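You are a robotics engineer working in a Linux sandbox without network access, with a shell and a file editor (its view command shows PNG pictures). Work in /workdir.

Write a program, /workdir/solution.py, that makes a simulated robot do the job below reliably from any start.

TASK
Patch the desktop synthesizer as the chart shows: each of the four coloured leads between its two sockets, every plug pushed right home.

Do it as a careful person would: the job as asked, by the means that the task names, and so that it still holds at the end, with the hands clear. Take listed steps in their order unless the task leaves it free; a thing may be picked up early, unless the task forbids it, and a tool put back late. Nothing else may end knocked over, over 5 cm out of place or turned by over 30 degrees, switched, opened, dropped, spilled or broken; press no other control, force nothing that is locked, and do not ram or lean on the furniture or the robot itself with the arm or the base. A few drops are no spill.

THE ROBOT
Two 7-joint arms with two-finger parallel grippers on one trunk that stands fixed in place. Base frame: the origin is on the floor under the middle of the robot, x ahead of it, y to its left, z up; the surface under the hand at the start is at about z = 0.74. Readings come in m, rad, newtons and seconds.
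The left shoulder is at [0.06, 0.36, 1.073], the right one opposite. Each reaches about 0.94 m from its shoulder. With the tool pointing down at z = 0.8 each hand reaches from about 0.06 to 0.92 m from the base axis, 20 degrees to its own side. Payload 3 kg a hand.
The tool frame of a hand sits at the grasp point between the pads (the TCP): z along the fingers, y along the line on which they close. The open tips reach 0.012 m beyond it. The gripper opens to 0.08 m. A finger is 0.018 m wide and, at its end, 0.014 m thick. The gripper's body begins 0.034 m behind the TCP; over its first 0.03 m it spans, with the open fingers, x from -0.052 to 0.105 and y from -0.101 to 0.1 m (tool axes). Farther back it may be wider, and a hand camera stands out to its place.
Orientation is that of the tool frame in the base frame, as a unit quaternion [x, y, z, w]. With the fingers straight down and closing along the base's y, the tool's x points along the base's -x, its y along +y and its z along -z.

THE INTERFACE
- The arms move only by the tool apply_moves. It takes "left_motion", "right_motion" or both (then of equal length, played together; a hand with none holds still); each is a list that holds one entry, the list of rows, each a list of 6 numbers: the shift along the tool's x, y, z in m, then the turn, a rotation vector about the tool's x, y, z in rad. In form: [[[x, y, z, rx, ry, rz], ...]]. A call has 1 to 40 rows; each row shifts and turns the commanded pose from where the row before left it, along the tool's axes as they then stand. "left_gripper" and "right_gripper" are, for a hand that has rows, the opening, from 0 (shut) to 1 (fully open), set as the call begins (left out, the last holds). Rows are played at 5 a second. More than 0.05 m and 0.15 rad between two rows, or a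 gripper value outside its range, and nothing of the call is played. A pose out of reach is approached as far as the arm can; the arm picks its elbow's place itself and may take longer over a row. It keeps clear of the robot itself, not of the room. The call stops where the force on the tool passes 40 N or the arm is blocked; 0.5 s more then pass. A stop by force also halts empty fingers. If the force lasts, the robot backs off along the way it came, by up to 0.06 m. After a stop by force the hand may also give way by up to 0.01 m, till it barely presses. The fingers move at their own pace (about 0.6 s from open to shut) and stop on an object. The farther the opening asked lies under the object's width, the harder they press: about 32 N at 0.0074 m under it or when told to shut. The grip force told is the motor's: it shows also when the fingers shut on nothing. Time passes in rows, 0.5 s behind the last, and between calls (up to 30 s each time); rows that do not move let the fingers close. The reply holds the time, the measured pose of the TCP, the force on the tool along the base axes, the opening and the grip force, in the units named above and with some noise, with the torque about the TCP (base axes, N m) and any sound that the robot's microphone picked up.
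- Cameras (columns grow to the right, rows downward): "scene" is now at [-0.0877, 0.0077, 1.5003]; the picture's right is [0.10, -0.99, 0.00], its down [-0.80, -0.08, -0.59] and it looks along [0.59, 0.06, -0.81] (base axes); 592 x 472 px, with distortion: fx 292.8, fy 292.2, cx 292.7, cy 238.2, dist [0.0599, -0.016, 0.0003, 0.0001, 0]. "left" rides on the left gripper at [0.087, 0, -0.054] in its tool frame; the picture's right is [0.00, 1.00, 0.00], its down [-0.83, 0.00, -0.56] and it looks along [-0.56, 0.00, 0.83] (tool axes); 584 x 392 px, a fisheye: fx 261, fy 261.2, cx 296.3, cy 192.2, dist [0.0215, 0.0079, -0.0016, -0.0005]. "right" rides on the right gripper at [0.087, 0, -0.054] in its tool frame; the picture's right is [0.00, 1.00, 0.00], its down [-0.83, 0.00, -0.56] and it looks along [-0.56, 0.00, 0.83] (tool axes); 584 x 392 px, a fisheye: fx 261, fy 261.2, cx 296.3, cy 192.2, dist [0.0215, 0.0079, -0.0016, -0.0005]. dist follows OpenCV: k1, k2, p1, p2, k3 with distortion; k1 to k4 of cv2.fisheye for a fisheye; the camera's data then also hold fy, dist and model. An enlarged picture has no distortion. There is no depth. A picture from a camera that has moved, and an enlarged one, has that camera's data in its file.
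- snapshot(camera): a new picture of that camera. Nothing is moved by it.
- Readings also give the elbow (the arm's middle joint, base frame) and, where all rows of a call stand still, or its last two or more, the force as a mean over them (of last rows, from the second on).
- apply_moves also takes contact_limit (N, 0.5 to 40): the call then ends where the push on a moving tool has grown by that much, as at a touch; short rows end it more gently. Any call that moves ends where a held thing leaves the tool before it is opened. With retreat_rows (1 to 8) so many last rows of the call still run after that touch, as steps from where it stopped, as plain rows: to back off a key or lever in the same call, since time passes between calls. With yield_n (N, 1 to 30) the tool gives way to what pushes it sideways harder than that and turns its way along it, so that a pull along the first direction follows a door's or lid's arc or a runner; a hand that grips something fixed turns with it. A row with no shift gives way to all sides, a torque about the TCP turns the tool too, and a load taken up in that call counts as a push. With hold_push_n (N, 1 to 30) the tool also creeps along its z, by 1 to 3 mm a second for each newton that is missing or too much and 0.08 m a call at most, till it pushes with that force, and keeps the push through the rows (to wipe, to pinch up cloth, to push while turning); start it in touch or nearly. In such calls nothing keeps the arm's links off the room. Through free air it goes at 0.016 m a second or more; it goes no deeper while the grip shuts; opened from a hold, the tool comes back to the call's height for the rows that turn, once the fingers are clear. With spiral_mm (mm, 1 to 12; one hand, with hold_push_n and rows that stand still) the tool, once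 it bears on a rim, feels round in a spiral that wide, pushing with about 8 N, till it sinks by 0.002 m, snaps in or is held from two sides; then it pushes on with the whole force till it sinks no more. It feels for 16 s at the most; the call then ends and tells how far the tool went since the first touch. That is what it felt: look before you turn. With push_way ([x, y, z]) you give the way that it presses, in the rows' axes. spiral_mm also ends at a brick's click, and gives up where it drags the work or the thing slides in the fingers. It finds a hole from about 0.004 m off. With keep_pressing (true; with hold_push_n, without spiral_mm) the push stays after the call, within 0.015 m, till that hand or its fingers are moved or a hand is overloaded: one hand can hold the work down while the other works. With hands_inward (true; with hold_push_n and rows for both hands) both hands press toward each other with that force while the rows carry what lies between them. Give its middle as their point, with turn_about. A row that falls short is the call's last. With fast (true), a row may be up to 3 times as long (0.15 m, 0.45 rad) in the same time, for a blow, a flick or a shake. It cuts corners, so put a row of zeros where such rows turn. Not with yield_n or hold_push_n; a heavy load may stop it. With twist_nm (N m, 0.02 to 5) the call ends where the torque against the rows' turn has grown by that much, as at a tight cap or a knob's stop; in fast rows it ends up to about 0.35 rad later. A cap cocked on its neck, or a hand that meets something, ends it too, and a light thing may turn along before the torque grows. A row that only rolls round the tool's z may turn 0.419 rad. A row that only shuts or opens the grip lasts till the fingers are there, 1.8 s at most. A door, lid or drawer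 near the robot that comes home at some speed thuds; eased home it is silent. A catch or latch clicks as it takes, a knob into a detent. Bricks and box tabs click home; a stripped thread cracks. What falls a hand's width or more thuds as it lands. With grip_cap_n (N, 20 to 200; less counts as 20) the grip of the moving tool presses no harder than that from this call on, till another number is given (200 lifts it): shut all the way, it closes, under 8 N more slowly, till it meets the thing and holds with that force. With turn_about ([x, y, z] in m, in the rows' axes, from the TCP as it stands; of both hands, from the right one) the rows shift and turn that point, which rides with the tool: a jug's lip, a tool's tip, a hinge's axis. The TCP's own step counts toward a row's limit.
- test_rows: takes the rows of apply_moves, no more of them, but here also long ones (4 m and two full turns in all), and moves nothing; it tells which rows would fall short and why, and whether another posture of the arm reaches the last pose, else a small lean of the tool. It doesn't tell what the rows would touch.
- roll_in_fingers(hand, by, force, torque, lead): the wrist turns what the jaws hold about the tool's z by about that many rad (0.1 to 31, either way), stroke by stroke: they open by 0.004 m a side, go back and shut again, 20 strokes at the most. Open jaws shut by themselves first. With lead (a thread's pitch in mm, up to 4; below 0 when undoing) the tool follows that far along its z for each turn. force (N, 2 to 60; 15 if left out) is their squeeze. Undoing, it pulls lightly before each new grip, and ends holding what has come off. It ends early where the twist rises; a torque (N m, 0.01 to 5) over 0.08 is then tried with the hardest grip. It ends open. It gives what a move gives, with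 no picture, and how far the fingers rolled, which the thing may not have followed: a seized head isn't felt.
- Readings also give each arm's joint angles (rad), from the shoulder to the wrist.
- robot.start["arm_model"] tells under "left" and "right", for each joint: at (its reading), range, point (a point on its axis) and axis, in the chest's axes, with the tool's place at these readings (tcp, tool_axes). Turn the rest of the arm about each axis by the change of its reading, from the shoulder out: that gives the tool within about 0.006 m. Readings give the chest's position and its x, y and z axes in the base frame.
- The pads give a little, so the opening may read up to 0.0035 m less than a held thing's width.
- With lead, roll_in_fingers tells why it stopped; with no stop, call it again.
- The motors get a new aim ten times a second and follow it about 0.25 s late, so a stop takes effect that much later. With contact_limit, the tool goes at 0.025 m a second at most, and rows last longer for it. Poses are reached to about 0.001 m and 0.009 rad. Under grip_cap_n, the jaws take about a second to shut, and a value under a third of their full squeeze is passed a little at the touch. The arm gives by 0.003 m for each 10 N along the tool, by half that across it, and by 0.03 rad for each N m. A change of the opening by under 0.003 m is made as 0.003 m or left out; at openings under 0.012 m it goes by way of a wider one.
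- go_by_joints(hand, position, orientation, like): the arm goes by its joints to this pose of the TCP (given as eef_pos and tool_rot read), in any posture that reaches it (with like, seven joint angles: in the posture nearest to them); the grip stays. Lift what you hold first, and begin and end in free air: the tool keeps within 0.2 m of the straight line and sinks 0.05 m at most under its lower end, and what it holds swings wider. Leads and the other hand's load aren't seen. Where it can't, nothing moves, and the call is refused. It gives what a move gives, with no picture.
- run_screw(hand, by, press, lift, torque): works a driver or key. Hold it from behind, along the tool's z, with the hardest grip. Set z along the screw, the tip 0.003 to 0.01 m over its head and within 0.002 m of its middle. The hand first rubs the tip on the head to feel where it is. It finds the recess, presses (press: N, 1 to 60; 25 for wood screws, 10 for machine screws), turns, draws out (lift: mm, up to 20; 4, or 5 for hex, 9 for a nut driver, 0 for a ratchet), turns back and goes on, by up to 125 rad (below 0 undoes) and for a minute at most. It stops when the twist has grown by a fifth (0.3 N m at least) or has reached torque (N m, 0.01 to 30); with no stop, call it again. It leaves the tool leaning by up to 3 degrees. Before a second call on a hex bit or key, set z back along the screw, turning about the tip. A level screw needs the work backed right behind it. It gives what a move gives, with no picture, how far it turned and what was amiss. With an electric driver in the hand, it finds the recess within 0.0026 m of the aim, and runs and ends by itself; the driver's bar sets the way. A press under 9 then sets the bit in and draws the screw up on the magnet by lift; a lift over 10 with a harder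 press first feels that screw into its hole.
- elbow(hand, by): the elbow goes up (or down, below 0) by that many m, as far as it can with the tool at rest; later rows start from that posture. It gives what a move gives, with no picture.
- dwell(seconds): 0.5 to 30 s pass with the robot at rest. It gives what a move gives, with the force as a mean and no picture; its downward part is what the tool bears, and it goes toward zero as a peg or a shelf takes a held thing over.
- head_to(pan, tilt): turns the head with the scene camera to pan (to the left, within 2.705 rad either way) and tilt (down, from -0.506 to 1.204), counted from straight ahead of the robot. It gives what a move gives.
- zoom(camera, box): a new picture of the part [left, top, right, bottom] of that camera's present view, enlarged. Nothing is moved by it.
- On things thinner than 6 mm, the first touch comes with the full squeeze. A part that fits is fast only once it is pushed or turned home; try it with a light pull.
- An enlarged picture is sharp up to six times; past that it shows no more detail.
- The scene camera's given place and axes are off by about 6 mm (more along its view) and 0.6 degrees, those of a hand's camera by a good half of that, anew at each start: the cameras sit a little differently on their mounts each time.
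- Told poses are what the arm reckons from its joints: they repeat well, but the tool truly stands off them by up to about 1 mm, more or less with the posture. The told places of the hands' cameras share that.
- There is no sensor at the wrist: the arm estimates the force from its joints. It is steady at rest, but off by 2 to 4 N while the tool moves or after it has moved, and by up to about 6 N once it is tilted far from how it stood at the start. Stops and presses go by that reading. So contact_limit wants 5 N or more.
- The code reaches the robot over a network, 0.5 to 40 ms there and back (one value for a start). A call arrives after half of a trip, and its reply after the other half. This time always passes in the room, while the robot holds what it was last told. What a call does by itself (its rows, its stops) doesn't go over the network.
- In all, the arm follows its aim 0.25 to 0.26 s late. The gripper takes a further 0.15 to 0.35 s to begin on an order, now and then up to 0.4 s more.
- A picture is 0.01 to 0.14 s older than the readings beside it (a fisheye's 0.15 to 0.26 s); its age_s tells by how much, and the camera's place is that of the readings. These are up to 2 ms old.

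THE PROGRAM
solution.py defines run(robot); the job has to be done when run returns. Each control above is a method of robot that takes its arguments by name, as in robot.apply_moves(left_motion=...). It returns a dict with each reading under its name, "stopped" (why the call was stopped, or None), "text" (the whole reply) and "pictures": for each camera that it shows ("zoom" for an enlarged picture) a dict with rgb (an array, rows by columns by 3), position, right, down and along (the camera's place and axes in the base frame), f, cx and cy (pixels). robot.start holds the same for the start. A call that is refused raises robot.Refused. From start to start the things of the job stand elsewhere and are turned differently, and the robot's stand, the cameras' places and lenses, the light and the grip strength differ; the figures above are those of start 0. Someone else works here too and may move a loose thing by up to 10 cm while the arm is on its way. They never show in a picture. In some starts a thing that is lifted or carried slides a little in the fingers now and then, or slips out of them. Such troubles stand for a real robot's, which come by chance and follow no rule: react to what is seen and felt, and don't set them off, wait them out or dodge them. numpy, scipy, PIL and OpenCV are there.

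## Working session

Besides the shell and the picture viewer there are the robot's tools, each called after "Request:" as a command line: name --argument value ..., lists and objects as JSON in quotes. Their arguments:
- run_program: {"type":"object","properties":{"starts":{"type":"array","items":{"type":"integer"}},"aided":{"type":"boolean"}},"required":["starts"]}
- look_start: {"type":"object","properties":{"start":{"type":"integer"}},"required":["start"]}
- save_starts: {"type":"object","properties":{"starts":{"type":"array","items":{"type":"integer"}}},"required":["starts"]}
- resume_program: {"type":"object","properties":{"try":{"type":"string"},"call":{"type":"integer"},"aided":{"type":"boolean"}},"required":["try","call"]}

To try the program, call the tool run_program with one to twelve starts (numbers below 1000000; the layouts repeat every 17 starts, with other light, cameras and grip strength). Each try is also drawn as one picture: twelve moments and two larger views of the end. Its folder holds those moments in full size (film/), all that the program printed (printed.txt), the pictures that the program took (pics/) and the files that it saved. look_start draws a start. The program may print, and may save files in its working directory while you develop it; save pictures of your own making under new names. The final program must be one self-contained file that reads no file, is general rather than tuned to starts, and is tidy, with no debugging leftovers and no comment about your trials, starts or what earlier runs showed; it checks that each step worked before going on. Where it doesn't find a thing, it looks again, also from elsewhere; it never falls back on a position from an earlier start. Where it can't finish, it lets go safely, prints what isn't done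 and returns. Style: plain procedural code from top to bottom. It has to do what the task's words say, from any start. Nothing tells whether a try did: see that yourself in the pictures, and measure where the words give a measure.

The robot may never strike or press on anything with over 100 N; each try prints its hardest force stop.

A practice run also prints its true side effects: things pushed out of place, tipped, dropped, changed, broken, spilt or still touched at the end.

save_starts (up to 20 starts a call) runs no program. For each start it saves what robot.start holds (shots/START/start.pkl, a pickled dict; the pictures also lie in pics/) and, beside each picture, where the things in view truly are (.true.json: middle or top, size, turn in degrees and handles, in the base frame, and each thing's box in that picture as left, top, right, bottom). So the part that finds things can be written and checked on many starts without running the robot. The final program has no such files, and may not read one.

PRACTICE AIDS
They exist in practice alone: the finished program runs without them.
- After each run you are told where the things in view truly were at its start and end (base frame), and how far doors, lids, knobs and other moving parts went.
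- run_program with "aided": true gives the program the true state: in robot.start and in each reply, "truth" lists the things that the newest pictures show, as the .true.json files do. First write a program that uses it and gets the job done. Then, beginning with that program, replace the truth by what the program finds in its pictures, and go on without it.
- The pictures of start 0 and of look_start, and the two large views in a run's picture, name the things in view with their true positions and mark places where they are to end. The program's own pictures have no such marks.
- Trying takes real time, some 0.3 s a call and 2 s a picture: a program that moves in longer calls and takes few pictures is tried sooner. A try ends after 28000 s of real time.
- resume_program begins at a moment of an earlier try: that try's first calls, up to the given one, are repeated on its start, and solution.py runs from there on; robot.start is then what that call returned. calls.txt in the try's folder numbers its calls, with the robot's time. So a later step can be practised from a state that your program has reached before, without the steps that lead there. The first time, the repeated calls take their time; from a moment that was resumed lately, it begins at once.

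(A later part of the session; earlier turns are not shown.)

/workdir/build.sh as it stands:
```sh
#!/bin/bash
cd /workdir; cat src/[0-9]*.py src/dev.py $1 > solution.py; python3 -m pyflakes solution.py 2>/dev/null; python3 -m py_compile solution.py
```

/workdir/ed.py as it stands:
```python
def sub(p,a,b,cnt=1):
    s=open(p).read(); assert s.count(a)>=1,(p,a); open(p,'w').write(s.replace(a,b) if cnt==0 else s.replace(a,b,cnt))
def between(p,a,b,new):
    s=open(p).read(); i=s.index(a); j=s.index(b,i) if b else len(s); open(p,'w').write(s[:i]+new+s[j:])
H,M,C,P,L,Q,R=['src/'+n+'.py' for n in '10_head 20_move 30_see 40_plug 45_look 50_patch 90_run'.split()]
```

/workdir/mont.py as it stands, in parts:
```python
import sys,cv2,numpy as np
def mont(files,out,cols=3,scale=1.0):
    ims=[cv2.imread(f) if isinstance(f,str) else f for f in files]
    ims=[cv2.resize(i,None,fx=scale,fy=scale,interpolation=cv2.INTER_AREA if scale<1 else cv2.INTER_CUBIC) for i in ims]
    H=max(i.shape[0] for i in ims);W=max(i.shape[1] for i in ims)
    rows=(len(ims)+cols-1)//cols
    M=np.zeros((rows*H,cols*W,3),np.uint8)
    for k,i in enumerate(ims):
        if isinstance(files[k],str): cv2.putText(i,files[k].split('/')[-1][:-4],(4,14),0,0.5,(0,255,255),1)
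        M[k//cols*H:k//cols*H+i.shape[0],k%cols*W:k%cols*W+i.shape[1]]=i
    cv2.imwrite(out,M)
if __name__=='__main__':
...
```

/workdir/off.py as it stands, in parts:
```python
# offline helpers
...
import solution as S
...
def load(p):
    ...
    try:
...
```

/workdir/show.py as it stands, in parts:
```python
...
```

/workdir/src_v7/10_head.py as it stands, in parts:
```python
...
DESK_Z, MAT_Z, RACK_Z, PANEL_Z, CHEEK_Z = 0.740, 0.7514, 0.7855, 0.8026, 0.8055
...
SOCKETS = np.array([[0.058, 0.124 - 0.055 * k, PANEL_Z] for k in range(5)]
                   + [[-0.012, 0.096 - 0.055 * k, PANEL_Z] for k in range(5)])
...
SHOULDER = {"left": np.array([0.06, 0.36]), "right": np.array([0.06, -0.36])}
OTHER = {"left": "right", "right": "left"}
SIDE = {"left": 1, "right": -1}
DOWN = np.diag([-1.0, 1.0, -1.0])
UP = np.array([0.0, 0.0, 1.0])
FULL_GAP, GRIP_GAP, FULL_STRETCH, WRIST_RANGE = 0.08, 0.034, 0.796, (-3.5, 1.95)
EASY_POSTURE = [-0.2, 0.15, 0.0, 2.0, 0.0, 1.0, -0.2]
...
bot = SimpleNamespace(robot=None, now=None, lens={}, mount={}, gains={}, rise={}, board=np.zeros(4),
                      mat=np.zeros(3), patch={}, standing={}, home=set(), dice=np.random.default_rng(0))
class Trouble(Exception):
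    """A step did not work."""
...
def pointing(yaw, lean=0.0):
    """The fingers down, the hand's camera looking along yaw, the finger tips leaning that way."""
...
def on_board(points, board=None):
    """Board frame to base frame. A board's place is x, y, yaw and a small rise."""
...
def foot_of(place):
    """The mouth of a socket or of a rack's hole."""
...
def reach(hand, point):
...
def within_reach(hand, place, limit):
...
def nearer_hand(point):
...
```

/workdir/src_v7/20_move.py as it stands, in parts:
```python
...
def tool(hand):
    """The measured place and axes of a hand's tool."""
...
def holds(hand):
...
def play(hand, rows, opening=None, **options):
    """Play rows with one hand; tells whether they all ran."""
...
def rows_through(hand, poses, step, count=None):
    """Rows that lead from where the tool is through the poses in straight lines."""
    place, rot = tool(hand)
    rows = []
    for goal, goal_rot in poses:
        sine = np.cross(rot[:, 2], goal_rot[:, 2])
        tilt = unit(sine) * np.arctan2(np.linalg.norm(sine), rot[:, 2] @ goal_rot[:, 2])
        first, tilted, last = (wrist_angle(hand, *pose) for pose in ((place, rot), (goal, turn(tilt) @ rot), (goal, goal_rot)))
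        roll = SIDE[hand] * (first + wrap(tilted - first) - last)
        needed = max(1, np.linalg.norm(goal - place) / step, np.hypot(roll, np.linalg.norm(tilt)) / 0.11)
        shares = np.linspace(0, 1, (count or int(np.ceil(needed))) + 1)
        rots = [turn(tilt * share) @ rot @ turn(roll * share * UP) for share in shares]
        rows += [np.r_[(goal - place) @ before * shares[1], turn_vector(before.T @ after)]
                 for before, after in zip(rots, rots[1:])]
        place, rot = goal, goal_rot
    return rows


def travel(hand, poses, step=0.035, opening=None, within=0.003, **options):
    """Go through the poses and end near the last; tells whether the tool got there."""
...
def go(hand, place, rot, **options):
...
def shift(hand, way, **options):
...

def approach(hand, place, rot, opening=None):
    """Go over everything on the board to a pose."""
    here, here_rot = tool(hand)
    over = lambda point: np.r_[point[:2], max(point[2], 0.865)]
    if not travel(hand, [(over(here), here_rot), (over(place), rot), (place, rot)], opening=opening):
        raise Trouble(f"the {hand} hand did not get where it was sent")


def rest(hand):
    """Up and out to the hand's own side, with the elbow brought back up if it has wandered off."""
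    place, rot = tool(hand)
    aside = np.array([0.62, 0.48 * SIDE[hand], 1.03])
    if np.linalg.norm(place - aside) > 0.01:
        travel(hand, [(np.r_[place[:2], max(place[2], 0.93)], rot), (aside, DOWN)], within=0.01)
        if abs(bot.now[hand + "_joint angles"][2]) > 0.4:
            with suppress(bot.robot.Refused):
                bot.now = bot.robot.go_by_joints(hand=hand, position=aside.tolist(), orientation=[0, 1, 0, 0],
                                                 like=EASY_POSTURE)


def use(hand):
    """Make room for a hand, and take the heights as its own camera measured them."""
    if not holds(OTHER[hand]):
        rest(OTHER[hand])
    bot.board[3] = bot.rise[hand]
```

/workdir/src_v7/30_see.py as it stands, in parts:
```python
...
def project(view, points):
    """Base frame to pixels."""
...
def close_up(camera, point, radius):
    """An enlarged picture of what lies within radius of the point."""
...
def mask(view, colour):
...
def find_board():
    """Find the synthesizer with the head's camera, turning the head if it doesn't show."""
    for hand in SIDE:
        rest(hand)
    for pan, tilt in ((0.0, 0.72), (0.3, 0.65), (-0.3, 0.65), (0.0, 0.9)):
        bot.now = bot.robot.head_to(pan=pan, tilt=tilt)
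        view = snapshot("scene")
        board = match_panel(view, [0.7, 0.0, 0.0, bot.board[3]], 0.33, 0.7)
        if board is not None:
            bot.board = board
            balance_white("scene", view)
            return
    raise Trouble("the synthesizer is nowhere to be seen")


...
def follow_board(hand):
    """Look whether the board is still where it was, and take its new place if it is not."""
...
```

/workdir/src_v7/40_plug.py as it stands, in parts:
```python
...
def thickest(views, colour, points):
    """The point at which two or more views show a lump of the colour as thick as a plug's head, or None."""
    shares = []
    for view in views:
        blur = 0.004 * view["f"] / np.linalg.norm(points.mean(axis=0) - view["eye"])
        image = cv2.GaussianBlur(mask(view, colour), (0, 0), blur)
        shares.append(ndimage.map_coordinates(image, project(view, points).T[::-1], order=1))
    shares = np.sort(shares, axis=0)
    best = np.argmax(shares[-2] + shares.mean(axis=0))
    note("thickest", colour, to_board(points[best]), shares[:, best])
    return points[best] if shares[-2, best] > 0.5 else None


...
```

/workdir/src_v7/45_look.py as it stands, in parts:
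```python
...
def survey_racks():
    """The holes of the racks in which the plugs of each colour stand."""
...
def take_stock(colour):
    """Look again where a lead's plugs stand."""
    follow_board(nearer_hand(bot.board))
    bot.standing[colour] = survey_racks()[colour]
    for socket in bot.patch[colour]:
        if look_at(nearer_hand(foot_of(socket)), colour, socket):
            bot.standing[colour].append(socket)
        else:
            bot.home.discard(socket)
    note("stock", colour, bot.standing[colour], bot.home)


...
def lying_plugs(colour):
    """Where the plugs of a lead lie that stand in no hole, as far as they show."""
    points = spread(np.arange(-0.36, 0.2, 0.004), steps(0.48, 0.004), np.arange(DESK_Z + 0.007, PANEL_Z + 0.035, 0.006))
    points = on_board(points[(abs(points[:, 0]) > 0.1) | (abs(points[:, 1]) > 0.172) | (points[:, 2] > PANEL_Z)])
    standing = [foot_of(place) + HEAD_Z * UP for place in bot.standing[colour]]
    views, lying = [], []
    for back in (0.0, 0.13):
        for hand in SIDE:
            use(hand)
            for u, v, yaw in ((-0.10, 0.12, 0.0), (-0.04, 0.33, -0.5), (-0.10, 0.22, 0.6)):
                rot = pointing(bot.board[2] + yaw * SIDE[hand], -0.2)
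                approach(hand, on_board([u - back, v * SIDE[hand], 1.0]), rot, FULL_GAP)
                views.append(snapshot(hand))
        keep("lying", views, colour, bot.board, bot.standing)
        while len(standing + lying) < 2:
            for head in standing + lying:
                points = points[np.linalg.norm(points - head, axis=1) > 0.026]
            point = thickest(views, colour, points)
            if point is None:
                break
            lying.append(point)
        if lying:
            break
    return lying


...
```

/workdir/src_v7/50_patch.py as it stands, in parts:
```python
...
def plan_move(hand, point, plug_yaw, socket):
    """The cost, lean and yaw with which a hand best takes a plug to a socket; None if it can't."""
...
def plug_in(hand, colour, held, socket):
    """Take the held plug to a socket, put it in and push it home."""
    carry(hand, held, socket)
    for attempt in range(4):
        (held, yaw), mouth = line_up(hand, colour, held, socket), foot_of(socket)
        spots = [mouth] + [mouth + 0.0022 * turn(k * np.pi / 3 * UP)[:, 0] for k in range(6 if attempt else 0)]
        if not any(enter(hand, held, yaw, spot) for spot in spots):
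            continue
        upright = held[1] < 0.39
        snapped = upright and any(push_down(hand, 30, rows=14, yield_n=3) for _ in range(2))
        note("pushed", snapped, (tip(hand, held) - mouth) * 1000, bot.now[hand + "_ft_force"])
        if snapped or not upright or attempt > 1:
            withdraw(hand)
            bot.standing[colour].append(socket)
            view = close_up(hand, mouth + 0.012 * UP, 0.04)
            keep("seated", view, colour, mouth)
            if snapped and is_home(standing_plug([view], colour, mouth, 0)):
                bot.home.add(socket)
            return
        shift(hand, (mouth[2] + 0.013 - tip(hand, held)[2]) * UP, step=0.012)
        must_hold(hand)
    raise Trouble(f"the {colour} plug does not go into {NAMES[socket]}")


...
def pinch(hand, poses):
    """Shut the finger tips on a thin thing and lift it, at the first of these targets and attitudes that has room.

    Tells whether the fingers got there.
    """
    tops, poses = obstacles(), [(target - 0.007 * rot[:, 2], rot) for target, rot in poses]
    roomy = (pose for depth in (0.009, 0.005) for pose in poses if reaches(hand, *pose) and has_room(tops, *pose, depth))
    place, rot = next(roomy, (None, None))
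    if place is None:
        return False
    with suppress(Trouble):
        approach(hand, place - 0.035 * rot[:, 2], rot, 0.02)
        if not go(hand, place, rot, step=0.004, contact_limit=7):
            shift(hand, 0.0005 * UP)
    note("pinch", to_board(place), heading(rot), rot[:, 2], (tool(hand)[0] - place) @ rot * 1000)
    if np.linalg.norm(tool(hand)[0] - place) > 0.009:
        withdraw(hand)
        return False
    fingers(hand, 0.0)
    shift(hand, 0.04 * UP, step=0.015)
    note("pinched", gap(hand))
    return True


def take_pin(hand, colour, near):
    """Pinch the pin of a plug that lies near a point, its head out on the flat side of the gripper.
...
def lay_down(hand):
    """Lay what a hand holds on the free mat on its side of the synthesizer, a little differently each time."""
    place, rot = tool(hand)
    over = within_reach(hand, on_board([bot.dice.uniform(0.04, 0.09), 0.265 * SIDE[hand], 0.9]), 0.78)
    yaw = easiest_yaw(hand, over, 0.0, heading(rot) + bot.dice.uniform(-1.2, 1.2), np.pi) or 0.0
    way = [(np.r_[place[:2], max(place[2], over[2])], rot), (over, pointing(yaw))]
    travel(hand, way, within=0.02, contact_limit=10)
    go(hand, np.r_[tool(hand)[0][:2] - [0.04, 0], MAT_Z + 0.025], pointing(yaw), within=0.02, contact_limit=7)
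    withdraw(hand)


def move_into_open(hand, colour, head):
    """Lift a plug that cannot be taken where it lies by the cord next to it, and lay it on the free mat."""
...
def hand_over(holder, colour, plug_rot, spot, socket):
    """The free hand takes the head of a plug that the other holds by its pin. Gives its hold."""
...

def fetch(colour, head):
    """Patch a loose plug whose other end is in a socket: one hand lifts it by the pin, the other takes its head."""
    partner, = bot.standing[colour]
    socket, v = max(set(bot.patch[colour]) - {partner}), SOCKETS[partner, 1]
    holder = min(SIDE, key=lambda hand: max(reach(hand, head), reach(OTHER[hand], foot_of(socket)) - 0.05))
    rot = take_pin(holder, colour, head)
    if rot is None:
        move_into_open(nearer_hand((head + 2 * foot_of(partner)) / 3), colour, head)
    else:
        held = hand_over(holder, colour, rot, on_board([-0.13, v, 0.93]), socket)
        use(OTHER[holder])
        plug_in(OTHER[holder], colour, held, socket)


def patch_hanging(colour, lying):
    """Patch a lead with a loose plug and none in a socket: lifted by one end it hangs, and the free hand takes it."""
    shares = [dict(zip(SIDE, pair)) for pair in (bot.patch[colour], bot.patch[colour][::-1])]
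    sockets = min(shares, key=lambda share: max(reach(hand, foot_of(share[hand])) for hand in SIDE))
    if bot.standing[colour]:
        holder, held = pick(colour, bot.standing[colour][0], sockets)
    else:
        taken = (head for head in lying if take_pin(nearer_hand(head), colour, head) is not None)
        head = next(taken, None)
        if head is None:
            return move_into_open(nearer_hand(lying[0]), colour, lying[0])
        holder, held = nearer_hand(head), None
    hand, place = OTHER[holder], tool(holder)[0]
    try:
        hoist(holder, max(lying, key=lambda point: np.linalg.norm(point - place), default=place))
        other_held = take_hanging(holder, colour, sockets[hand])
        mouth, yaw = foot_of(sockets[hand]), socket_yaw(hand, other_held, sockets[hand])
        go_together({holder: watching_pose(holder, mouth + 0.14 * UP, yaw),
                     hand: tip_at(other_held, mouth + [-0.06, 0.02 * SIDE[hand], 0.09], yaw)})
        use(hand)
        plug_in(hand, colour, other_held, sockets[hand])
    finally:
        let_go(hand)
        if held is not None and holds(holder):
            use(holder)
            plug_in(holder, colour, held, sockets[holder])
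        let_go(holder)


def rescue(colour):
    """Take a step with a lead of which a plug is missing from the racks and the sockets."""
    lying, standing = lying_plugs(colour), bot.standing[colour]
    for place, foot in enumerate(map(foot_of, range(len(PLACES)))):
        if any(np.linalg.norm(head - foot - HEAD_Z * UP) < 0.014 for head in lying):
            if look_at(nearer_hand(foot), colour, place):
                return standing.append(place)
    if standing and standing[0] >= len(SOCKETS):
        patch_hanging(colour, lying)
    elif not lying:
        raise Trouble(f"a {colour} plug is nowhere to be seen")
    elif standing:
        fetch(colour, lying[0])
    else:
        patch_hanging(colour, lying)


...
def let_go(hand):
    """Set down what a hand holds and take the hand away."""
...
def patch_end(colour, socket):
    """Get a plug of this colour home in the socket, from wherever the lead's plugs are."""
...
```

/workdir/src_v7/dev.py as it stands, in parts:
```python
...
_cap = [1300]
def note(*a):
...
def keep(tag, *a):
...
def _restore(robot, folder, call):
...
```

```bash
cd /workdir && python3 - <<'E'
from ed import *
between(P,'    shares = []\n    for view in views:\n        blur =','    shares = np.sort(shares','''    shares = []
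    for view in views:
        far = np.linalg.norm(points - view["eye"], axis=1)
        levels = np.geomspace(far.min(), far.max(), 5)
        blurred = [cv2.GaussianBlur(mask(view, colour), (0, 0), 0.004 * view["f"] / level) for level in levels]
        where = [np.interp(far, levels, range(5)), *project(view, points).T[::-1]]
        shares.append(ndimage.map_coordinates(blurred, where, order=1))
''')
sub(L,'''(-0.10, 0.22, 0.6)):
                rot = pointing(bot.board[2] + yaw * SIDE[hand], -0.2)
                approach(hand, on_board([u - back, v * SIDE[hand], 1.0]), rot, FULL_GAP)
''','''(-0.10, 0.22, 0.6), (0.1, 0.28, -1.3)):
                place = within_reach(hand, on_board([u - back, v * SIDE[hand], 1.0]), 0.75)
                approach(hand, place, pointing(bot.board[2] + yaw * SIDE[hand], -0.2), FULL_GAP)
''')
sub(L,'''    bot.standing[colour] = survey_racks()[colour]
''','''    racks = survey_racks()
    if not any(racks.values()) and not np.allclose(bot.mat, bot.board[:3], atol=0.005):
        bot.mat = bot.board[:3].copy()
        racks = survey_racks()
    bot.standing[colour] = racks[colour]
''')
sub(M,'''def approach(hand''','''def get_clear(hand):
    """Rise out of the cords' reach. If one has caught on a finger, slacken it and slip out of it sideways."""
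    place, rot = tool(hand)
    for side in (0, 1, -1):
        goal = within_reach(hand, np.r_[place[:2] + 0.16 * side * rot[:2, 1], CLEAR_Z], 0.76)
        if place[2] > CLEAR_Z - 0.03 or play(hand, rows_through(hand, [(goal, rot)], 0.035), contact_limit=7):
            return
        note("CAUGHT", hand, side, tool(hand)[0], bot.now[hand + "_ft_force"])
        go(hand, place, rot, opening=FULL_GAP, within=0.01)
    raise Trouble(f"a cord is caught on the {hand} hand")


def approach(hand''')
sub(M,'''    place, rot = tool(hand)
    aside = np.array([0.62, 0.48 * SIDE[hand], 1.03])
    if np.linalg.norm(place - aside) > 0.01:
        travel(hand, [(np.r_[place[:2], max(place[2], 0.93)], rot), (aside, DOWN)], within=0.01)
''','''    aside = np.array([0.62, 0.48 * SIDE[hand], 1.03])
    if np.linalg.norm(tool(hand)[0] - aside) > 0.01:
        get_clear(hand)
        go(hand, aside, DOWN, within=0.01)
''')
sub(H,'FULL_GAP, GRIP_GAP, FULL_STRETCH, WRIST_RANGE = 0.08, 0.034, 0.796, (-3.5, 1.95)','FULL_GAP, GRIP_GAP, CLEAR_Z, FULL_STRETCH, WRIST_RANGE = 0.08, 0.034, 1.0, 0.796, (-3.5, 1.95)')
sub(Q,'''                bot.home.add(socket)
            return
''','''                bot.home.add(socket)
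            return get_clear(hand)
''')
sub(Q,'''        upright = held[1] < 0.39
        snapped = upright and any(''','''        pushable = held[1] < 0.39 and socket in bot.patch[colour]
        snapped = pushable and any(''')
sub(Q,'if snapped or not upright or attempt > 1:','if snapped or not pushable or attempt > 1:')
sub(Q,'''    shift(hand, 0.04 * UP, step=0.015)
    note("pinched"''','''    shift(hand, 0.04 * UP, step=0.015, contact_limit=6)
    note("pinched"''')
sub(Q,'''    travel(hand, way, within=0.02, contact_limit=10)
    go(hand, np.r_[tool''','''    travel(hand, way, within=0.02, contact_limit=7)
    go(hand, np.r_[tool''')
between(Q,'def fetch(','def patch_hanging(','''def fetch(colour, head):
    """Patch a loose plug whose other end is in a socket: one hand lifts it by the pin, the other takes its head.

    If that hand does not reach the socket, it stands the plug in a free one that both hands reach.
    """
    partner, = bot.standing[colour]
    socket, spot = max(set(bot.patch[colour]) - {partner}), on_board([-0.13, SOCKETS[partner, 1], 0.93])
    holder = min(SIDE, key=lambda hand: max(reach(hand, head), reach(OTHER[hand], foot_of(socket)) - 0.05))
    rot = take_pin(holder, colour, head)
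    if rot is None:
        return move_into_open(nearer_hand((head + 2 * foot_of(partner)) / 3), colour, head)
    if plan_move(OTHER[holder], spot, bot.board[2], socket) is None:
        free = set(range(len(SOCKETS))).difference(*bot.standing.values())
        socket = min(free, key=lambda place: max(reach(hand, foot_of(place)) for hand in SIDE))
    held = hand_over(holder, colour, rot, spot, socket)
    use(OTHER[holder])
    plug_in(OTHER[holder], colour, held, socket)


''')
sub(Q,'''    lying, standing = lying_plugs(colour), bot.standing[colour]
''','''    follow_board(nearer_hand(bot.board))
    lying, standing = lying_plugs(colour), bot.standing[colour]
''')
sub(R,'''    for hand in SIDE:
        let_go(hand)
    keep("top", close_up("scene", on_board([0, 0, PANEL_Z]), 0.45))
    undone''','''    for hand in SIDE:
        with suppress(Trouble, robot.Refused):
            let_go(hand)
    keep("top", close_up("scene", on_board([0, 0, PANEL_Z]), 0.45))
    undone''')
E
cat > x.py <<'E'

def _run(robot):
    _restore(robot, "040_start65", 649)
    _cap[0] = 40
    get_clear("right")
    keep("top", close_up("scene", on_board([0, 0, PANEL_Z]), 0.35))
    rest("right")
    keep("top", close_up("scene", on_board([0, 0, PANEL_Z]), 0.35))
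E
./build.sh x.py; sed -n 645,652p runs/040_start65/calls.txt | cut -c1-200; sed -n 284,296p runs/040_start65/calls.txt | cut -c1-150
```

```text
645 1340.4 s apply_moves
646 1341.8 s apply_moves
647 1343.7 s apply_moves
648 1344.8 s dwell
649 1344.8 s zoom
650 1348.2 s apply_moves
651 1349.0 s apply_moves
652 1353.9 s apply_moves
284 527.7 s zoom
285 530.2 s apply_moves
286 531.4 s dwell
287 531.4 s zoom
288 542.2 s apply_moves
289 544.8 s apply_moves
290 545.5 s apply_moves
291 547.2 s apply_moves
292 548.4 s apply_moves
293 561.4 s apply_moves
294 565.9 s apply_moves
295 567.0 s dwell
296 567.1 s zoom
```

Request:
resume_program --try "040_start65" --call 649

```text
start 65: the program ran to its end; ended at 1372 s after 11 calls; force stops 0; side effects: none; picture: runs/041_start65/film.png
truly, at the start (base frame, m): red angled lead middle [0.737, 0.178, 0.766]; red angled plug middle [0.626, 0.201, 0.779], turned -90.0 degrees; red angled plug middle [0.626, 0.154, 0.779], turned -90.0 degrees; blue angled lead middle [0.736, 0.274, 0.766]; blue angled plug middle [0.625, 0.297, 0.779], turned -90.0 degrees; blue angled plug middle [0.625, 0.25, 0.779], turned -90.0 degrees; yellow angled lead middle [0.732, -0.326, 0.76]; yellow angled plug middle [0.638, -0.267, 0.759], turned 87.0 degrees; yellow angled plug middle [0.629, -0.344, 0.779], turned -90.0 degrees; green angled lead middle [0.74, -0.416, 0.766]; green angled plug middle [0.629, -0.392, 0.779], turned -90.0 degrees; green angled plug middle [0.629, -0.44, 0.779], turned -90.0 degrees; desktop synthesizer middle [0.726, -0.071, 0.782], turned -90.0 degrees; patching board middle [0.716, -0.071, 0.762], turned -90.0 degrees
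truly, at the end (base frame, m): red angled lead middle [0.767, 0.133, 0.783]; red angled plug middle [0.802, 0.044, 0.797], turned -72.0 degrees; red angled plug middle [0.625, 0.148, 0.779], turned -118.0 degrees; blue angled lead middle [0.736, 0.274, 0.766]; blue angled plug middle [0.625, 0.297, 0.779], turned -90.0 degrees; blue angled plug middle [0.625, 0.25, 0.779], turned -90.0 degrees; yellow angled lead middle [0.784, -0.091, 0.844]; yellow angled plug middle [0.813, -0.123, 0.797], turned -87.0 degrees; yellow angled plug middle [0.741, -0.099, 0.797], turned -79.0 degrees; green angled lead middle [0.736, -0.395, 0.766]; green angled plug middle [0.627, -0.388, 0.779], turned -64.0 degrees; green angled plug middle [0.63, -0.44, 0.779], turned -87.0 degrees; desktop synthesizer middle [0.741, -0.087, 0.782], turned -86.0 degrees; patching board middle [0.716, -0.071, 0.762], turned -90.0 degrees; patch chart middle [1.006, -0.112, 0.872], turned -90.0 degrees
```

```bash
cd /workdir; cat runs/041_start65/log.txt; sed -E 's/ T=\[[^]]*\]//; s/ q=\[[^]]*\]//' runs/041_start65/trace.txt | cut -c1-250; python3 show.py 041_start65 top 2 1.0
```

```text
[2] CAUGHT right 0 [ 0.786 -0.13   0.984] [2.0, 1.2, -4.0]
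[4] CAUGHT right 1 [ 0.772 -0.078  0.912] [0.9, 0.2, -0.3]
[11] real time 47.327
1 dwell
2 right n=4 {'contact_limit': 7} -> t=1352.0 [0.7856, -0.1298, 0.9838] F=[2.0, 1.2, -4.0] gap=0.0346  stopped in row 4 (right hand): the force on the tool changed by as much as was asked; the commanded pose now l
3 right n=4 {'right_gripper': 1.0} -> t=1353.5 [0.7976, -0.1238, 0.862] F=[0.7, 1.9, -0.5] gap=0.08  
4 right n=6 {'contact_limit': 7} -> t=1357.7 [0.7719, -0.0778, 0.9124] F=[0.9, 0.2, -0.3] gap=0.08  stopped in row 3 (right hand): the force on the tool changed by as much as was asked (hand on the other arm); 
5 right n=3 {'right_gripper': 1.0} -> t=1358.8 [0.7979, -0.1251, 0.8624] F=[0.6, 3.5, -0.6] gap=0.08  
6 right n=7 {'contact_limit': 7} -> t=1367.8 [0.8086, -0.2858, 0.9984] F=[-0.7, 1.2, 0.4] gap=0.08  
7 dwell
8 zoom
9 right n=8 {} -> t=1371.1 [0.6198, -0.4803, 1.0288] F=[0.0, 2.0, -0.3] gap=0.08  
10 dwell
11 zoom
```

View /workdir/m.png

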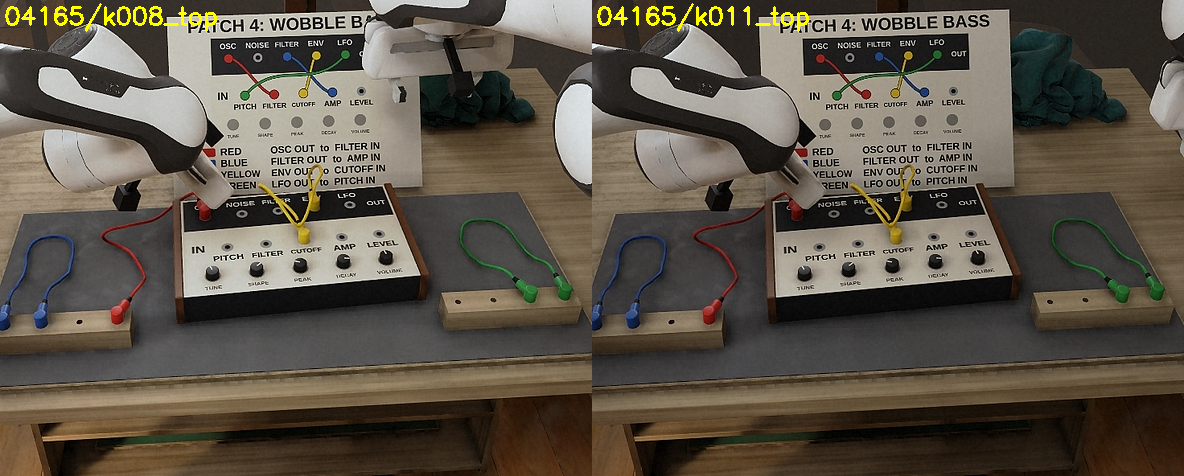

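```bash
cd /workdir && python3 - <<'E'
from ed import *
between(M,'def get_clear(','def approach(','''def get_clear(hand):
    """Rise out of the cords' reach. If one has caught on a finger, slacken it and slip out of it sideways."""
    place, rot = tool(hand)
    outward = np.copysign(0.16, rot[1, 1] * SIDE[hand]) * rot[:2, 1]
    for side in (0, 1, -1):
        goal = within_reach(hand, np.r_[place[:2] + side * outward, CLEAR_Z], 0.76)
        if place[2] > CLEAR_Z - 0.03 or play(hand, rows_through(hand, [(goal, rot)], 0.035), contact_limit=7):
            return
        note("CAUGHT", hand, side, tool(hand)[0], bot.now[hand + "_ft_force"])
        go(hand, place, rot, opening=FULL_GAP, within=0.01)
        if not holds(OTHER[hand]):
            go(OTHER[hand], ASIDE[OTHER[hand]], DOWN, within=0.01)
    raise Trouble(f"a cord is caught on the {hand} hand")


''')
between(M,'    aside = np.array([0.62','def use(','''    if np.linalg.norm(tool(hand)[0] - ASIDE[hand]) > 0.01:
        get_clear(hand)
        go(hand, ASIDE[hand], DOWN, within=0.01)
        if abs(bot.now[hand + "_joint angles"][2]) > 0.4:
            with suppress(bot.robot.Refused):
                bot.now = bot.robot.go_by_joints(hand=hand, position=ASIDE[hand].tolist(), orientation=[0, 1, 0, 0],
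                                                 like=EASY_POSTURE)


''')
sub(H,'OTHER = {','ASIDE = {"left": np.array([0.62, 0.48, 1.03]), "right": np.array([0.62, -0.48, 1.03])}\nOTHER = {')
E
awk '$1>=487 && $1<=503' runs/040_start65/trace.txt | sed -E 's/ T=\[[^]]*\]//; s/ q=\[[^]]*\]//' | cut -c1-200; grep -l "other arm" runs/*/trace.txt; grep -c "other arm" runs/03[5-9]*/trace.txt runs/040*/trace.txt | grep -v ':0'
```

```text
487 left n=14 {'hold_push_n': 30, 'push_way': [0.17363468736102025, -0.00854491577511381, 0.9847730600292828], 'yield_n': 3} -> t=1003.8 [0.7275, -0.1019, 0.8164] F=[1.4, 0.5, 24.6] gap=0.0154 ['heard
488 left n=4 {'hold_push_n': 5, 'push_way': [0.19103196927622804, 0.0045361945945513685, 0.981573333813142]} -> t=1005.1 [0.7274, -0.1017, 0.8165] F=[8.8, -6.4, 5.2] gap=0.015  
489 left n=7 {'left_gripper': 0.42500000000000004} -> t=1007.0 [0.7243, -0.0989, 0.8574] F=[-0.3, 0.4, -1.8] gap=0.0339  
490 dwell
491 zoom
492 left n=21 {} -> t=1013.0 [0.6184, 0.4792, 1.0327] F=[0.2, 0.0, -1.1] gap=0.0339  
493 go_by_joints
494 right n=11 {'contact_limit': 10} -> t=1021.0 [0.799, -0.3493, 0.8985] F=[-2.3, 1.6, 0.1] gap=0.0048  
495 right n=4 {'contact_limit': 7} -> t=1026.7 [0.7584, -0.3494, 0.7767] F=[0.9, 0.8, 1.5] gap=0.0048  
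496 right n=7 {'right_gripper': 0.42500000000000004} -> t=1028.6 [0.7582, -0.35, 0.8227] F=[0.9, 1.5, -1.6] gap=0.0339  
497 right n=23 {} -> t=1033.7 [0.6215, -0.4801, 1.0297] F=[1.9, 1.4, -2.0] gap=0.0339  
498 left n=16 {'left_gripper': 1.0} -> t=1038.2 [0.6324, 0.0252, 0.9976] F=[-0.2, -0.8, -0.9] gap=0.08  
499 dwell
500 snapshot
501 left n=9 {'left_gripper': 1.0} -> t=1041.7 [0.6787, 0.239, 0.998] F=[-0.2, -1.6, 0.5] gap=0.08  
502 dwell
503 snapshot
runs/041_start65/trace.txt
```

```bash
cd /workdir && cat > x.py <<'E'

def _run(robot):
    _restore(robot, "040_start65", 497)
    _cap[0] = 260
    note(bot.standing, bot.home)
    patch_end("yellow", 3)
    note(bot.standing, bot.home)
    for hand in SIDE:
        let_go(hand)
    keep("top", close_up("scene", on_board([0, 0, PANEL_Z]), 0.35))
E
./build.sh x.py
```

```text
(no output)
```

Request:
resume_program --try "040_start65" --call 497

```text
start 65: the program crashed; ended at 1519 s after 260 calls; force stops 0; side effects: none; picture: runs/042_start65/film.png
truly, at the start (base frame, m): red angled lead middle [0.737, 0.178, 0.766]; red angled plug middle [0.626, 0.201, 0.779], turned -90.0 degrees; red angled plug middle [0.626, 0.154, 0.779], turned -90.0 degrees; blue angled lead middle [0.736, 0.274, 0.766]; blue angled plug middle [0.625, 0.297, 0.779], turned -90.0 degrees; blue angled plug middle [0.625, 0.25, 0.779], turned -90.0 degrees; yellow angled lead middle [0.732, -0.326, 0.76]; yellow angled plug middle [0.638, -0.267, 0.759], turned 87.0 degrees; yellow angled plug middle [0.629, -0.344, 0.779], turned -90.0 degrees; green angled lead middle [0.74, -0.416, 0.766]; green angled plug middle [0.629, -0.392, 0.779], turned -90.0 degrees; green angled plug middle [0.629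, -0.44, 0.779], turned -90.0 degrees; desktop synthesizer middle [0.726, -0.071, 0.782], turned -90.0 degrees; patching board middle [0.716, -0.071, 0.762], turned -90.0 degrees
truly, at the end (base frame, m): red angled lead middle [0.776, 0.144, 0.783]; red angled plug middle [0.801, 0.043, 0.797], turned -72.0 degrees; red angled plug middle [0.626, 0.153, 0.779], turned -92.0 degrees; blue angled lead middle [0.736, 0.274, 0.766]; blue angled plug middle [0.625, 0.297, 0.779], turned -90.0 degrees; blue angled plug middle [0.625, 0.25, 0.779], turned -90.0 degrees; yellow angled lead middle [0.795, -0.079, 0.833]; yellow angled plug middle [0.811, -0.124, 0.807], turned -83.0 degrees; yellow angled plug middle [0.739, -0.1, 0.797], turned -80.0 degrees; green angled lead middle [0.736, -0.395, 0.766]; green angled plug middle [0.628, -0.39, 0.779], turned -72.0 degrees; green angled plug middle [0.63, -0.44, 0.779], turned -87.0 degrees; desktop synthesizer middle [0.739, -0.087, 0.782], turned -87.0 degrees; patching board middle [0.716, -0.071, 0.762], turned -90.0 degrees; patch chart middle [1.006, -0.112, 0.872], turned -90.0 degrees; order slip middle [0.82, 0.73, 0.88], its own corners [[0.715, 0.804, 0.88], [0.715, 0.656, 0.88], [0.925, 0.656, 0.88], [0.925, 0.804, 0.88]], 99% lying open
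Traceback (most recent call last):
  File "solution.py", line 1431, in run
    _run(_Rec(robot))
    ~~~~^^^^^^^^^^^^^
  File "solution.py", line 1460, in _run
    patch_end("yellow", 3)
    ~~~~~~~~~^^^^^^^^^^^^^
  File "solution.py", line 1327, in patch_end
    take_stock(colour)
    ~~~~~~~~~~^^^^^^^^
  File "solution.py", line 732, in take_stock
    if look_at(nearer_hand(foot_of(socket)), colour, socket):
       ~~~~~~~^^^^^^^^^^^^^^^^^^^^^^^^^^^^^^^^^^^^^^^^^^^^^^
  File "solution.py", line 702, in look_at
    views, = look_from(hand, foot + height * UP, swings, [foot + 0.018 * UP], 0.045)
             ~~~~~~~~~^^^^^^^^^^^^^^^^^^^^^^^^^^^^^^^^^^^^^^^^^^^^^^^^^^^^^^^^^^^^^^
  File "solution.py", line 694, in look_from
    views.append([close_up(hand, point, radius) for point in points])
                  ~~~~~~~~^^^^^^^^^^^^^^^^^^^^^
  File "solution.py", line 318, in close_up
    settle()
    ~~~~~~^^
  File "solution.py", line 285, in settle
    bot.now = bot.robot.dwell(seconds=0.6)
              ~~~~~~~~~~~~~~~^^^^^^^^^^^^^
  File "solution.py", line 1415, in call
    if _count[0] > _cap[0]: raise SystemError("call cap")
                            ^^^^^^^^^^^^^^^^^^^^^^^^^^^^^
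SystemError: call cap
```

```bash
cd /workdir; grep -v -E '^\[[0-9]+\] (fit_board)' runs/042_start65/log.txt | cut -c1-200; ls runs/042_start65 | grep pkl | tr '\n' ' '
```

```text
[1] {'red': [10, 0], 'blue': [14, 16], 'yellow': [7], 'green': [15, 17]} {0, 7}
[4] match_panel 0.903 [ 0.741 -0.088  0.051  0.   ]
[30] thickest yellow [ 0.012 -0.24   0.759] [0.022 0.038 0.635 0.877 0.945 0.956 0.964 0.976]
[39] thickest yellow [ 0.006 -0.234  0.763] [0.897 0.917 0.926]
[39] loose [ 0.012 -0.239  0.764] [-0.561 -0.81  -0.169] [ 0.335 -0.035 -0.942] 1.246
[41] pinch [-0.005 -0.261  0.766] 0.965 [ 0.  0. -1.] [-0.742  0.549 -0.479]
[43] pinched 0.005
[53] thickest yellow [-0.13  -0.02   0.924] [0.821 0.93  0.96 ]
[53] offered plug [-0.129 -0.015  0.928] [-0.122 -0.583 -0.803] [-0.987 -0.013  0.16 ] 0.811
[71] fit [-1.759 -1.241 -0.25 ] 0.0 0.884
[71] fit [-6.  -1.5  6. ] 124.762 0.748
[75] pushed False [-0.477 -0.023 -9.503] [-0.2, 1.7, 0.4]
[87] standing yellow [ 4.777  5.462 -2.75 ] 0.838 0.162
[93] standing yellow [ 3.067  4.486 -0.5  ] 0.541 0.196
[99] standing yellow [-4.545  1.524  8.75 ] -2.426 0.145
[99] TROUBLE no yellow plug stands where one was seen
[103] lies []
[106] match_panel 0.872 [ 0.741 -0.088  0.067  0.   ]
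[113] standing red [ 1.75 -2.    0.  ] -0.018 0.796
[113] standing blue [ 0.25 -1.25 -0.75] 0.018 0.812
[113] standing blue [-0.25 -1.5  -0.75] 0.018 0.883
[121] standing green [ 0.    0.   -0.25] 0.314 0.783
[121] standing green [ 0.954  0.692 -0.25 ] 0.035 0.822
[133] standing yellow [0.03  0.741 0.25 ] 0.157 0.851
[133] stock yellow [7] {0, 7}
[136] match_panel 0.878 [ 0.74  -0.087  0.061  0.   ]
[162] thickest yellow [-0.036  0.1    0.813] [0.    0.858 0.887 0.895 0.921 0.935 0.94  0.955]
[172] thickest yellow [-0.038  0.1    0.813] [0.906 0.96  0.964]
[172] loose [-0.035  0.1    0.814] [0.408 0.331 0.851] [-0.794  0.589  0.152] 1.312
[174] pinch [-0.025  0.107  0.845] -2.46 [ 0.23   0.186 -0.955] [-0.497 -0.718  0.553]
[176] pinched 0.005
[186] thickest yellow [-0.132 -0.01   0.932] [0.906 0.915 0.939]
[186] offered plug [-0.13  -0.012  0.933] [ 0.065  0.904 -0.423] [-0.959  0.174  0.225] 0.721
[206] fit [ 1.731  0.302 -0.5  ] 0.0 1.192
[212] pushed False [  0.923   0.371 -28.165] [-2.7, -0.5, 29.6]
[223] fit [ 0.006  0.319 -0.32 ] 2.573 1.228
[227] pushed False [  0.368   0.203 -28.296] [0.3, 2.1, 30.7]
[229] TROUBLE the plug slipped out of the right hand
[235] lies []
[238] match_panel 0.896 [ 0.737 -0.088  0.058  0.   ]
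[245] standing red [ 2.   -2.   -0.25] -0.018 0.804
[245] standing blue [ 0.75 -1.   -1.5 ] 0.018 0.808
[245] standing blue [ 0.241 -1.241 -1.   ] 0.018 0.888
[253] standing green [-0.181 -0.262 -0.25 ] 0.314 0.797
[253] standing green [0.68  0.506 0.   ] 0.035 0.836
[259] standing yellow [ 0.032  0.822 10.25 ] 0.123 0.816
[261] real time 769.05
k030_lying.pkl k039_loose.pkl k053_hanging.pkl k071_side.pkl k078_seated.pkl k087_hole.pkl k093_hole.pkl k099_hole.pkl k103_top.pkl k113_rack.pkl k121_rack.pkl k127_hole.pkl k133_hole.pkl k162_lying.pkl k172_loose.pkl k186_hanging.pkl k206_side.pkl k223_side.pkl k235_top.pkl k245_rack.pkl k253_rack.pkl k259_hole.pkl state.pkl 
```

```bash
cd /workdir && python3 - <<'E'
from off import *
from mont import mont
ims=[]
for t in ('k071_side','k078_seated','k087_hole','k206_side','k223_side','k235_top','k259_hole'):
    a,truth=pickle.load(open(f'runs/042_start65/{t}.pkl','rb'))
    for x in a:
        for y in (x if isinstance(x,list) else [x]):
            if isinstance(y,dict) and 'rgb' in y:
                im=y['rgb'][...,::-1].copy(); cv2.putText(im,t,(4,24),0,0.8,(0,255,255),2); ims.append(im)
mont(ims,'m.png',4,0.75)
E
awk '($1>=54 && $1<=82) || ($1>=187 && $1<=233)' runs/042_start65/trace.txt | grep -v -E 'dwell|zoom|snapshot' | sed -E "s/ q=\[[^]]*\]//; s/'push_way': \[[^]]*\]//" | cut -c1-260
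```

```text
54 left n=13 {'left_gripper': 0.35} -> t=1149.4 [0.6247, -0.0528, 1.0087] F=[-1.7, -0.1, 1.8] T=[0.09, -0.14, 0.16] gap=0.0278  
55 left n=4 {'left_gripper': 0.35} -> t=1150.7 [0.6169, -0.0869, 0.9597] F=[-1.3, -0.5, 1.8] T=[0.14, -0.11, 0.08] gap=0.0278  
56 left n=4 {'contact_limit': 10} -> t=1152.4 [0.6131, -0.104, 0.9357] F=[-2.8, -0.2, 2.2] T=[0.08, -0.17, 0.2] gap=0.0278  
57 left n=4 {'left_gripper': 0.0} -> t=1154.2 [0.6131, -0.1038, 0.9357] F=[-2.1, 0.5, 2.0] T=[0.06, -0.22, 0.05] gap=0.0147  
58 right n=4 {'right_gripper': 0.27499999999999997} -> t=1155.7 [0.6076, -0.1303, 0.9127] F=[0.8, 0.4, 0.7] T=[-0.05, 0.15, 0.02] gap=0.0221  
59 right n=2 {} -> t=1156.6 [0.5988, -0.1727, 0.8877] F=[-0.2, -2.2, 1.2] T=[0.01, 0.07, 0.06] gap=0.0221  
60 right n=4 {'contact_limit': 7} -> t=1161.6 [0.5987, -0.173, 0.9991] F=[-0.1, -2.4, -0.6] T=[0.2, 0.04, -0.11] gap=0.0221  
61 right n=15 {} -> t=1165.2 [0.6209, -0.4797, 1.0293] F=[-0.6, 0.7, 0.3] T=[-0.1, -0.04, -0.05] gap=0.0221  
62 left n=39 {} -> t=1170.7 [0.7258, -0.118, 0.8941] F=[-0.4, -0.4, 0.0] T=[-0.13, -0.19, -0.09] gap=0.0147  
63 left n=7 {} -> t=1172.7 [0.722, 0.008, 0.881] F=[0.8, -1.6, 0.2] T=[0.12, 0.04, -0.11] gap=0.0147  
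64 left n=2 {'contact_limit': 10} -> t=1174.0 [0.7232, 0.0084, 0.8637] F=[-0.5, -0.2, 0.8] T=[0.03, -0.03, -0.1] gap=0.0147  
67 right n=12 {'right_gripper': 0.75} -> t=1178.3 [0.651, -0.146, 0.9264] F=[0.6, 0.0, -0.2] T=[-0.01, 0.12, 0.11] gap=0.0602  
72 left n=1 {'contact_limit': 10} -> t=1182.3 [0.7217, 0.0075, 0.8534] F=[0.1, 0.5, 1.0] T=[-0.13, 0.14, -0.02] gap=0.0147  
73 left n=1 {'contact_limit': 10} -> t=1183.0 [0.7222, 0.0086, 0.8539] F=[1.0, 0.8, -0.4] T=[-0.14, 0.1, -0.11] gap=0.0147  
74 left n=1 {'contact_limit': 10} -> t=1183.7 [0.7207, 0.0078, 0.8534] F=[-0.7, 0.6, 0.3] T=[-0.08, 0.0, -0.02] gap=0.0147  
75 left n=7 {'contact_limit': 7} -> t=1185.7 [0.721, 0.0083, 0.8402] F=[-0.2, 1.7, 0.4] T=[-0.15, 0.13, 0.01] gap=0.0144  
76 left n=7 {'left_gripper': 0.42500000000000004} -> t=1187.6 [0.7215, 0.0079, 0.8858] F=[-0.7, 0.3, -1.2] T=[0.04, -0.09, -0.12] gap=0.0346  
79 left n=4 {'contact_limit': 7} -> t=1193.8 [0.7216, 0.0071, 0.9996] F=[-0.2, 0.5, -1.3] T=[-0.06, -0.2, -0.16] gap=0.0346  
80 right n=3 {'contact_limit': 7} -> t=1197.3 [0.6509, -0.1468, 0.9999] F=[0.7, -0.1, -2.4] T=[0.17, 0.1, -0.14] gap=0.0602  
81 right n=12 {} -> t=1200.6 [0.62, -0.4805, 1.0299] F=[-0.8, 0.5, -0.6] T=[0.06, -0.14, -0.12] gap=0.0602  
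82 left n=7 {'left_gripper': 0.75} -> t=1202.9 [0.7225, 0.0076, 0.8763] F=[0.4, -0.3, -0.7] T=[-0.12, 0.2, -0.14] gap=0.0605  
187 right n=14 {'right_gripper': 0.35} -> t=1389.2 [0.6053, -0.1975, 0.9736] F=[-0.5, -3.6, 2.9] T=[-0.21, 0.22, -0.02] gap=0.0282  
188 right n=4 {'right_gripper': 0.35} -> t=1391.3 [0.6083, -0.1441, 0.9476] F=[-1.3, -2.7, 1.3] T=[-0.04, 0.05, -0.14] gap=0.0282  
189 right n=4 {'contact_limit': 10} -> t=1393.0 [0.6102, -0.1162, 0.936] F=[-0.7, -4.8, 3.1] T=[0.06, 0.1, -0.15] gap=0.0282  
190 right n=1 {'contact_limit': 10} -> t=1393.8 [0.6107, -0.1151, 0.9347] F=[-2.1, -5.5, 3.7] T=[-0.11, 0.03, -0.22] gap=0.0282  
191 right n=1 {'contact_limit': 10} -> t=1394.5 [0.6107, -0.1164, 0.935] F=[-0.1, -4.7, 3.0] T=[-0.25, 0.12, 0.02] gap=0.0282  
192 right n=4 {'right_gripper': 0.0} -> t=1396.2 [0.6107, -0.1163, 0.9351] F=[0.0, -4.7, 3.0] T=[-0.22, 0.12, 0.02] gap=0.0144  
193 left n=4 {'left_gripper': 0.27499999999999997} -> t=1398.0 [0.6138, -0.0782, 0.9218] F=[-2.9, -0.2, 2.7] T=[0.23, -0.33, 0.07] gap=0.0221  
194 left n=2 {} -> t=1399.7 [0.6187, -0.0153, 0.9089] F=[-3.1, -0.3, 1.4] T=[0.15, -0.24, 0.25] gap=0.0224  
195 left n=3 {'contact_limit': 7} -> t=1403.8 [0.6176, -0.0162, 0.9996] F=[-1.1, -0.8, -0.4] T=[0.08, -0.04, 0.06] gap=0.0224  
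196 left n=19 {} -> t=1408.3 [0.6199, 0.4804, 1.0298] F=[-0.4, -0.3, -1.4] T=[-0.15, 0.04, 0.04] gap=0.0224  
197 go_by_joints
198 right n=33 {} -> t=1418.5 [0.8006, -0.1248, 0.8839] F=[-0.2, 3.8, -0.5] T=[-0.35, 0.01, -0.04] gap=0.0144  
199 right n=2 {'contact_limit': 10} -> t=1419.8 [0.8009, -0.124, 0.8654] F=[0.4, 1.1, 0.9] T=[-0.02, 0.01, -0.04] gap=0.0144  
202 left n=14 {'left_gripper': 0.75} -> t=1425.1 [0.7287, 0.0311, 0.9278] F=[0.0, 0.3, -0.5] T=[-0.17, -0.17, 0.15] gap=0.0602  
207 right n=1 {'contact_limit': 10} -> t=1428.6 [0.8027, -0.1237, 0.8549] F=[0.2, -0.2, 1.4] T=[0.06, 0.05, -0.07] gap=0.0144  
208 right n=1 {'contact_limit': 10} -> t=1429.4 [0.8025, -0.1248, 0.8557] F=[-0.2, 0.3, -0.4] T=[-0.08, 0.06, -0.03] gap=0.0144  
209 right n=1 {'contact_limit': 10} -> t=1430.1 [0.8024, -0.1245, 0.8548] F=[-0.2, 0.7, 1.7] T=[-0.08, 0.04, -0.11] gap=0.0144  
210 right n=7 {'contact_limit': 7} -> t=1432.0 [0.8024, -0.1243, 0.8415] F=[0.9, 0.8, 2.2] T=[0.02, 0.17, -0.08] gap=0.0144  
211 right n=14 {'hold_push_n': 30, , 'yield_n': 3} -> t=1435.3 [0.8025, -0.1238, 0.8234] F=[-2.9, -0.7, 29.5] T=[-0.01, 0.14, 0.04] gap=0.0147  
212 right n=14 {'hold_push_n': 30, , 'yield_n': 3} -> t=1438.7 [0.8024, -0.1237, 0.8231] F=[-2.7, -0.5, 29.6] T=[0.12, 0.14, 0.04] gap=0.0147  
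213 right n=4 {} -> t=1440.0 [0.7975, -0.1267, 0.8352] F=[-0.3, -0.6, -4.9] T=[-0.12, 0.15, -0.17] gap=0.0147  
214 right n=3 {} -> t=1441.1 [0.8031, -0.1226, 0.8729] F=[0.4, 1.6, 0.1] T=[-0.18, 0.07, 0.01] gap=0.0147  
215 right n=1 {} -> t=1441.9 [0.8024, -0.1229, 0.8641] F=[1.4, 0.7, -0.5] T=[0.0, 0.17, 0.03] gap=0.0147  
216 right n=1 {'contact_limit': 10} -> t=1442.6 [0.8022, -0.1248, 0.8643] F=[1.0, 0.6, -0.4] T=[-0.14, 0.2, 0.04] gap=0.0147  
219 left n=1 {'left_gripper': 0.75} -> t=1445.3 [0.7245, 0.0262, 0.9278] F=[-0.9, 0.5, 1.2] T=[-0.12, -0.22, -0.09] gap=0.0602  
224 right n=1 {'contact_limit': 10} -> t=1448.8 [0.7983, -0.1278, 0.8547] F=[1.4, 1.3, -1.3] T=[-0.07, 0.19, -0.01] gap=0.0147  
225 right n=7 {'contact_limit': 7} -> t=1450.8 [0.7984, -0.1271, 0.8411] F=[0.4, 1.7, 3.1] T=[0.07, -0.07, 0.08] gap=0.0144  
226 right n=14 {'hold_push_n': 30, , 'yield_n': 3} -> t=1454.1 [0.7988, -0.127, 0.8229] F=[-4.2, 0.9, 30.0] T=[-0.07, 0.17, -0.03] gap=0.0147  
227 right n=14 {'hold_push_n': 30, , 'yield_n': 3} -> t=1457.4 [0.7985, -0.127, 0.8227] F=[0.3, 2.1, 30.7] T=[-0.11, 0.24, -0.01] gap=0.0147  
228 right n=4 {} -> t=1458.8 [0.7925, -0.1295, 0.8329] F=[-0.2, -0.2, -14.2] T=[-0.01, 0.17, -0.07] gap=0.0147  
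229 right n=3 {} -> t=1459.8 [0.801, -0.1257, 0.8762] F=[-1.1, 0.6, -0.2] T=[0.02, -0.21, 0.01] gap=0.0  stopped in row 3 (right hand): the held thing left the tool; the commanded pose is now the measured one
230 left n=3 {'contact_limit': 7} -> t=1463.3 [0.7244, 0.0264, 1.0] F=[-2.2, 0.2, -0.7] T=[-0.04, -0.35, 0.19] gap=0.0602  
231 left n=14 {} -> t=1467.4 [0.6214, 0.4792, 1.0293] F=[0.8, 1.0, -0.6] T=[-0.06, 0.04, -0.03] gap=0.0602  
232 right n=4 {'contact_limit': 7} -> t=1472.9 [0.7842, -0.131, 1.0002] F=[-1.1, -0.3, -0.2] T=[0.06, -0.06, -0.1] gap=0.0  
233 right n=12 {} -> t=1476.6 [0.6204, -0.4794, 1.0286] F=[1.1, 1.8, -0.3] T=[-0.2, 0.24, -0.07] gap=0.0  
```

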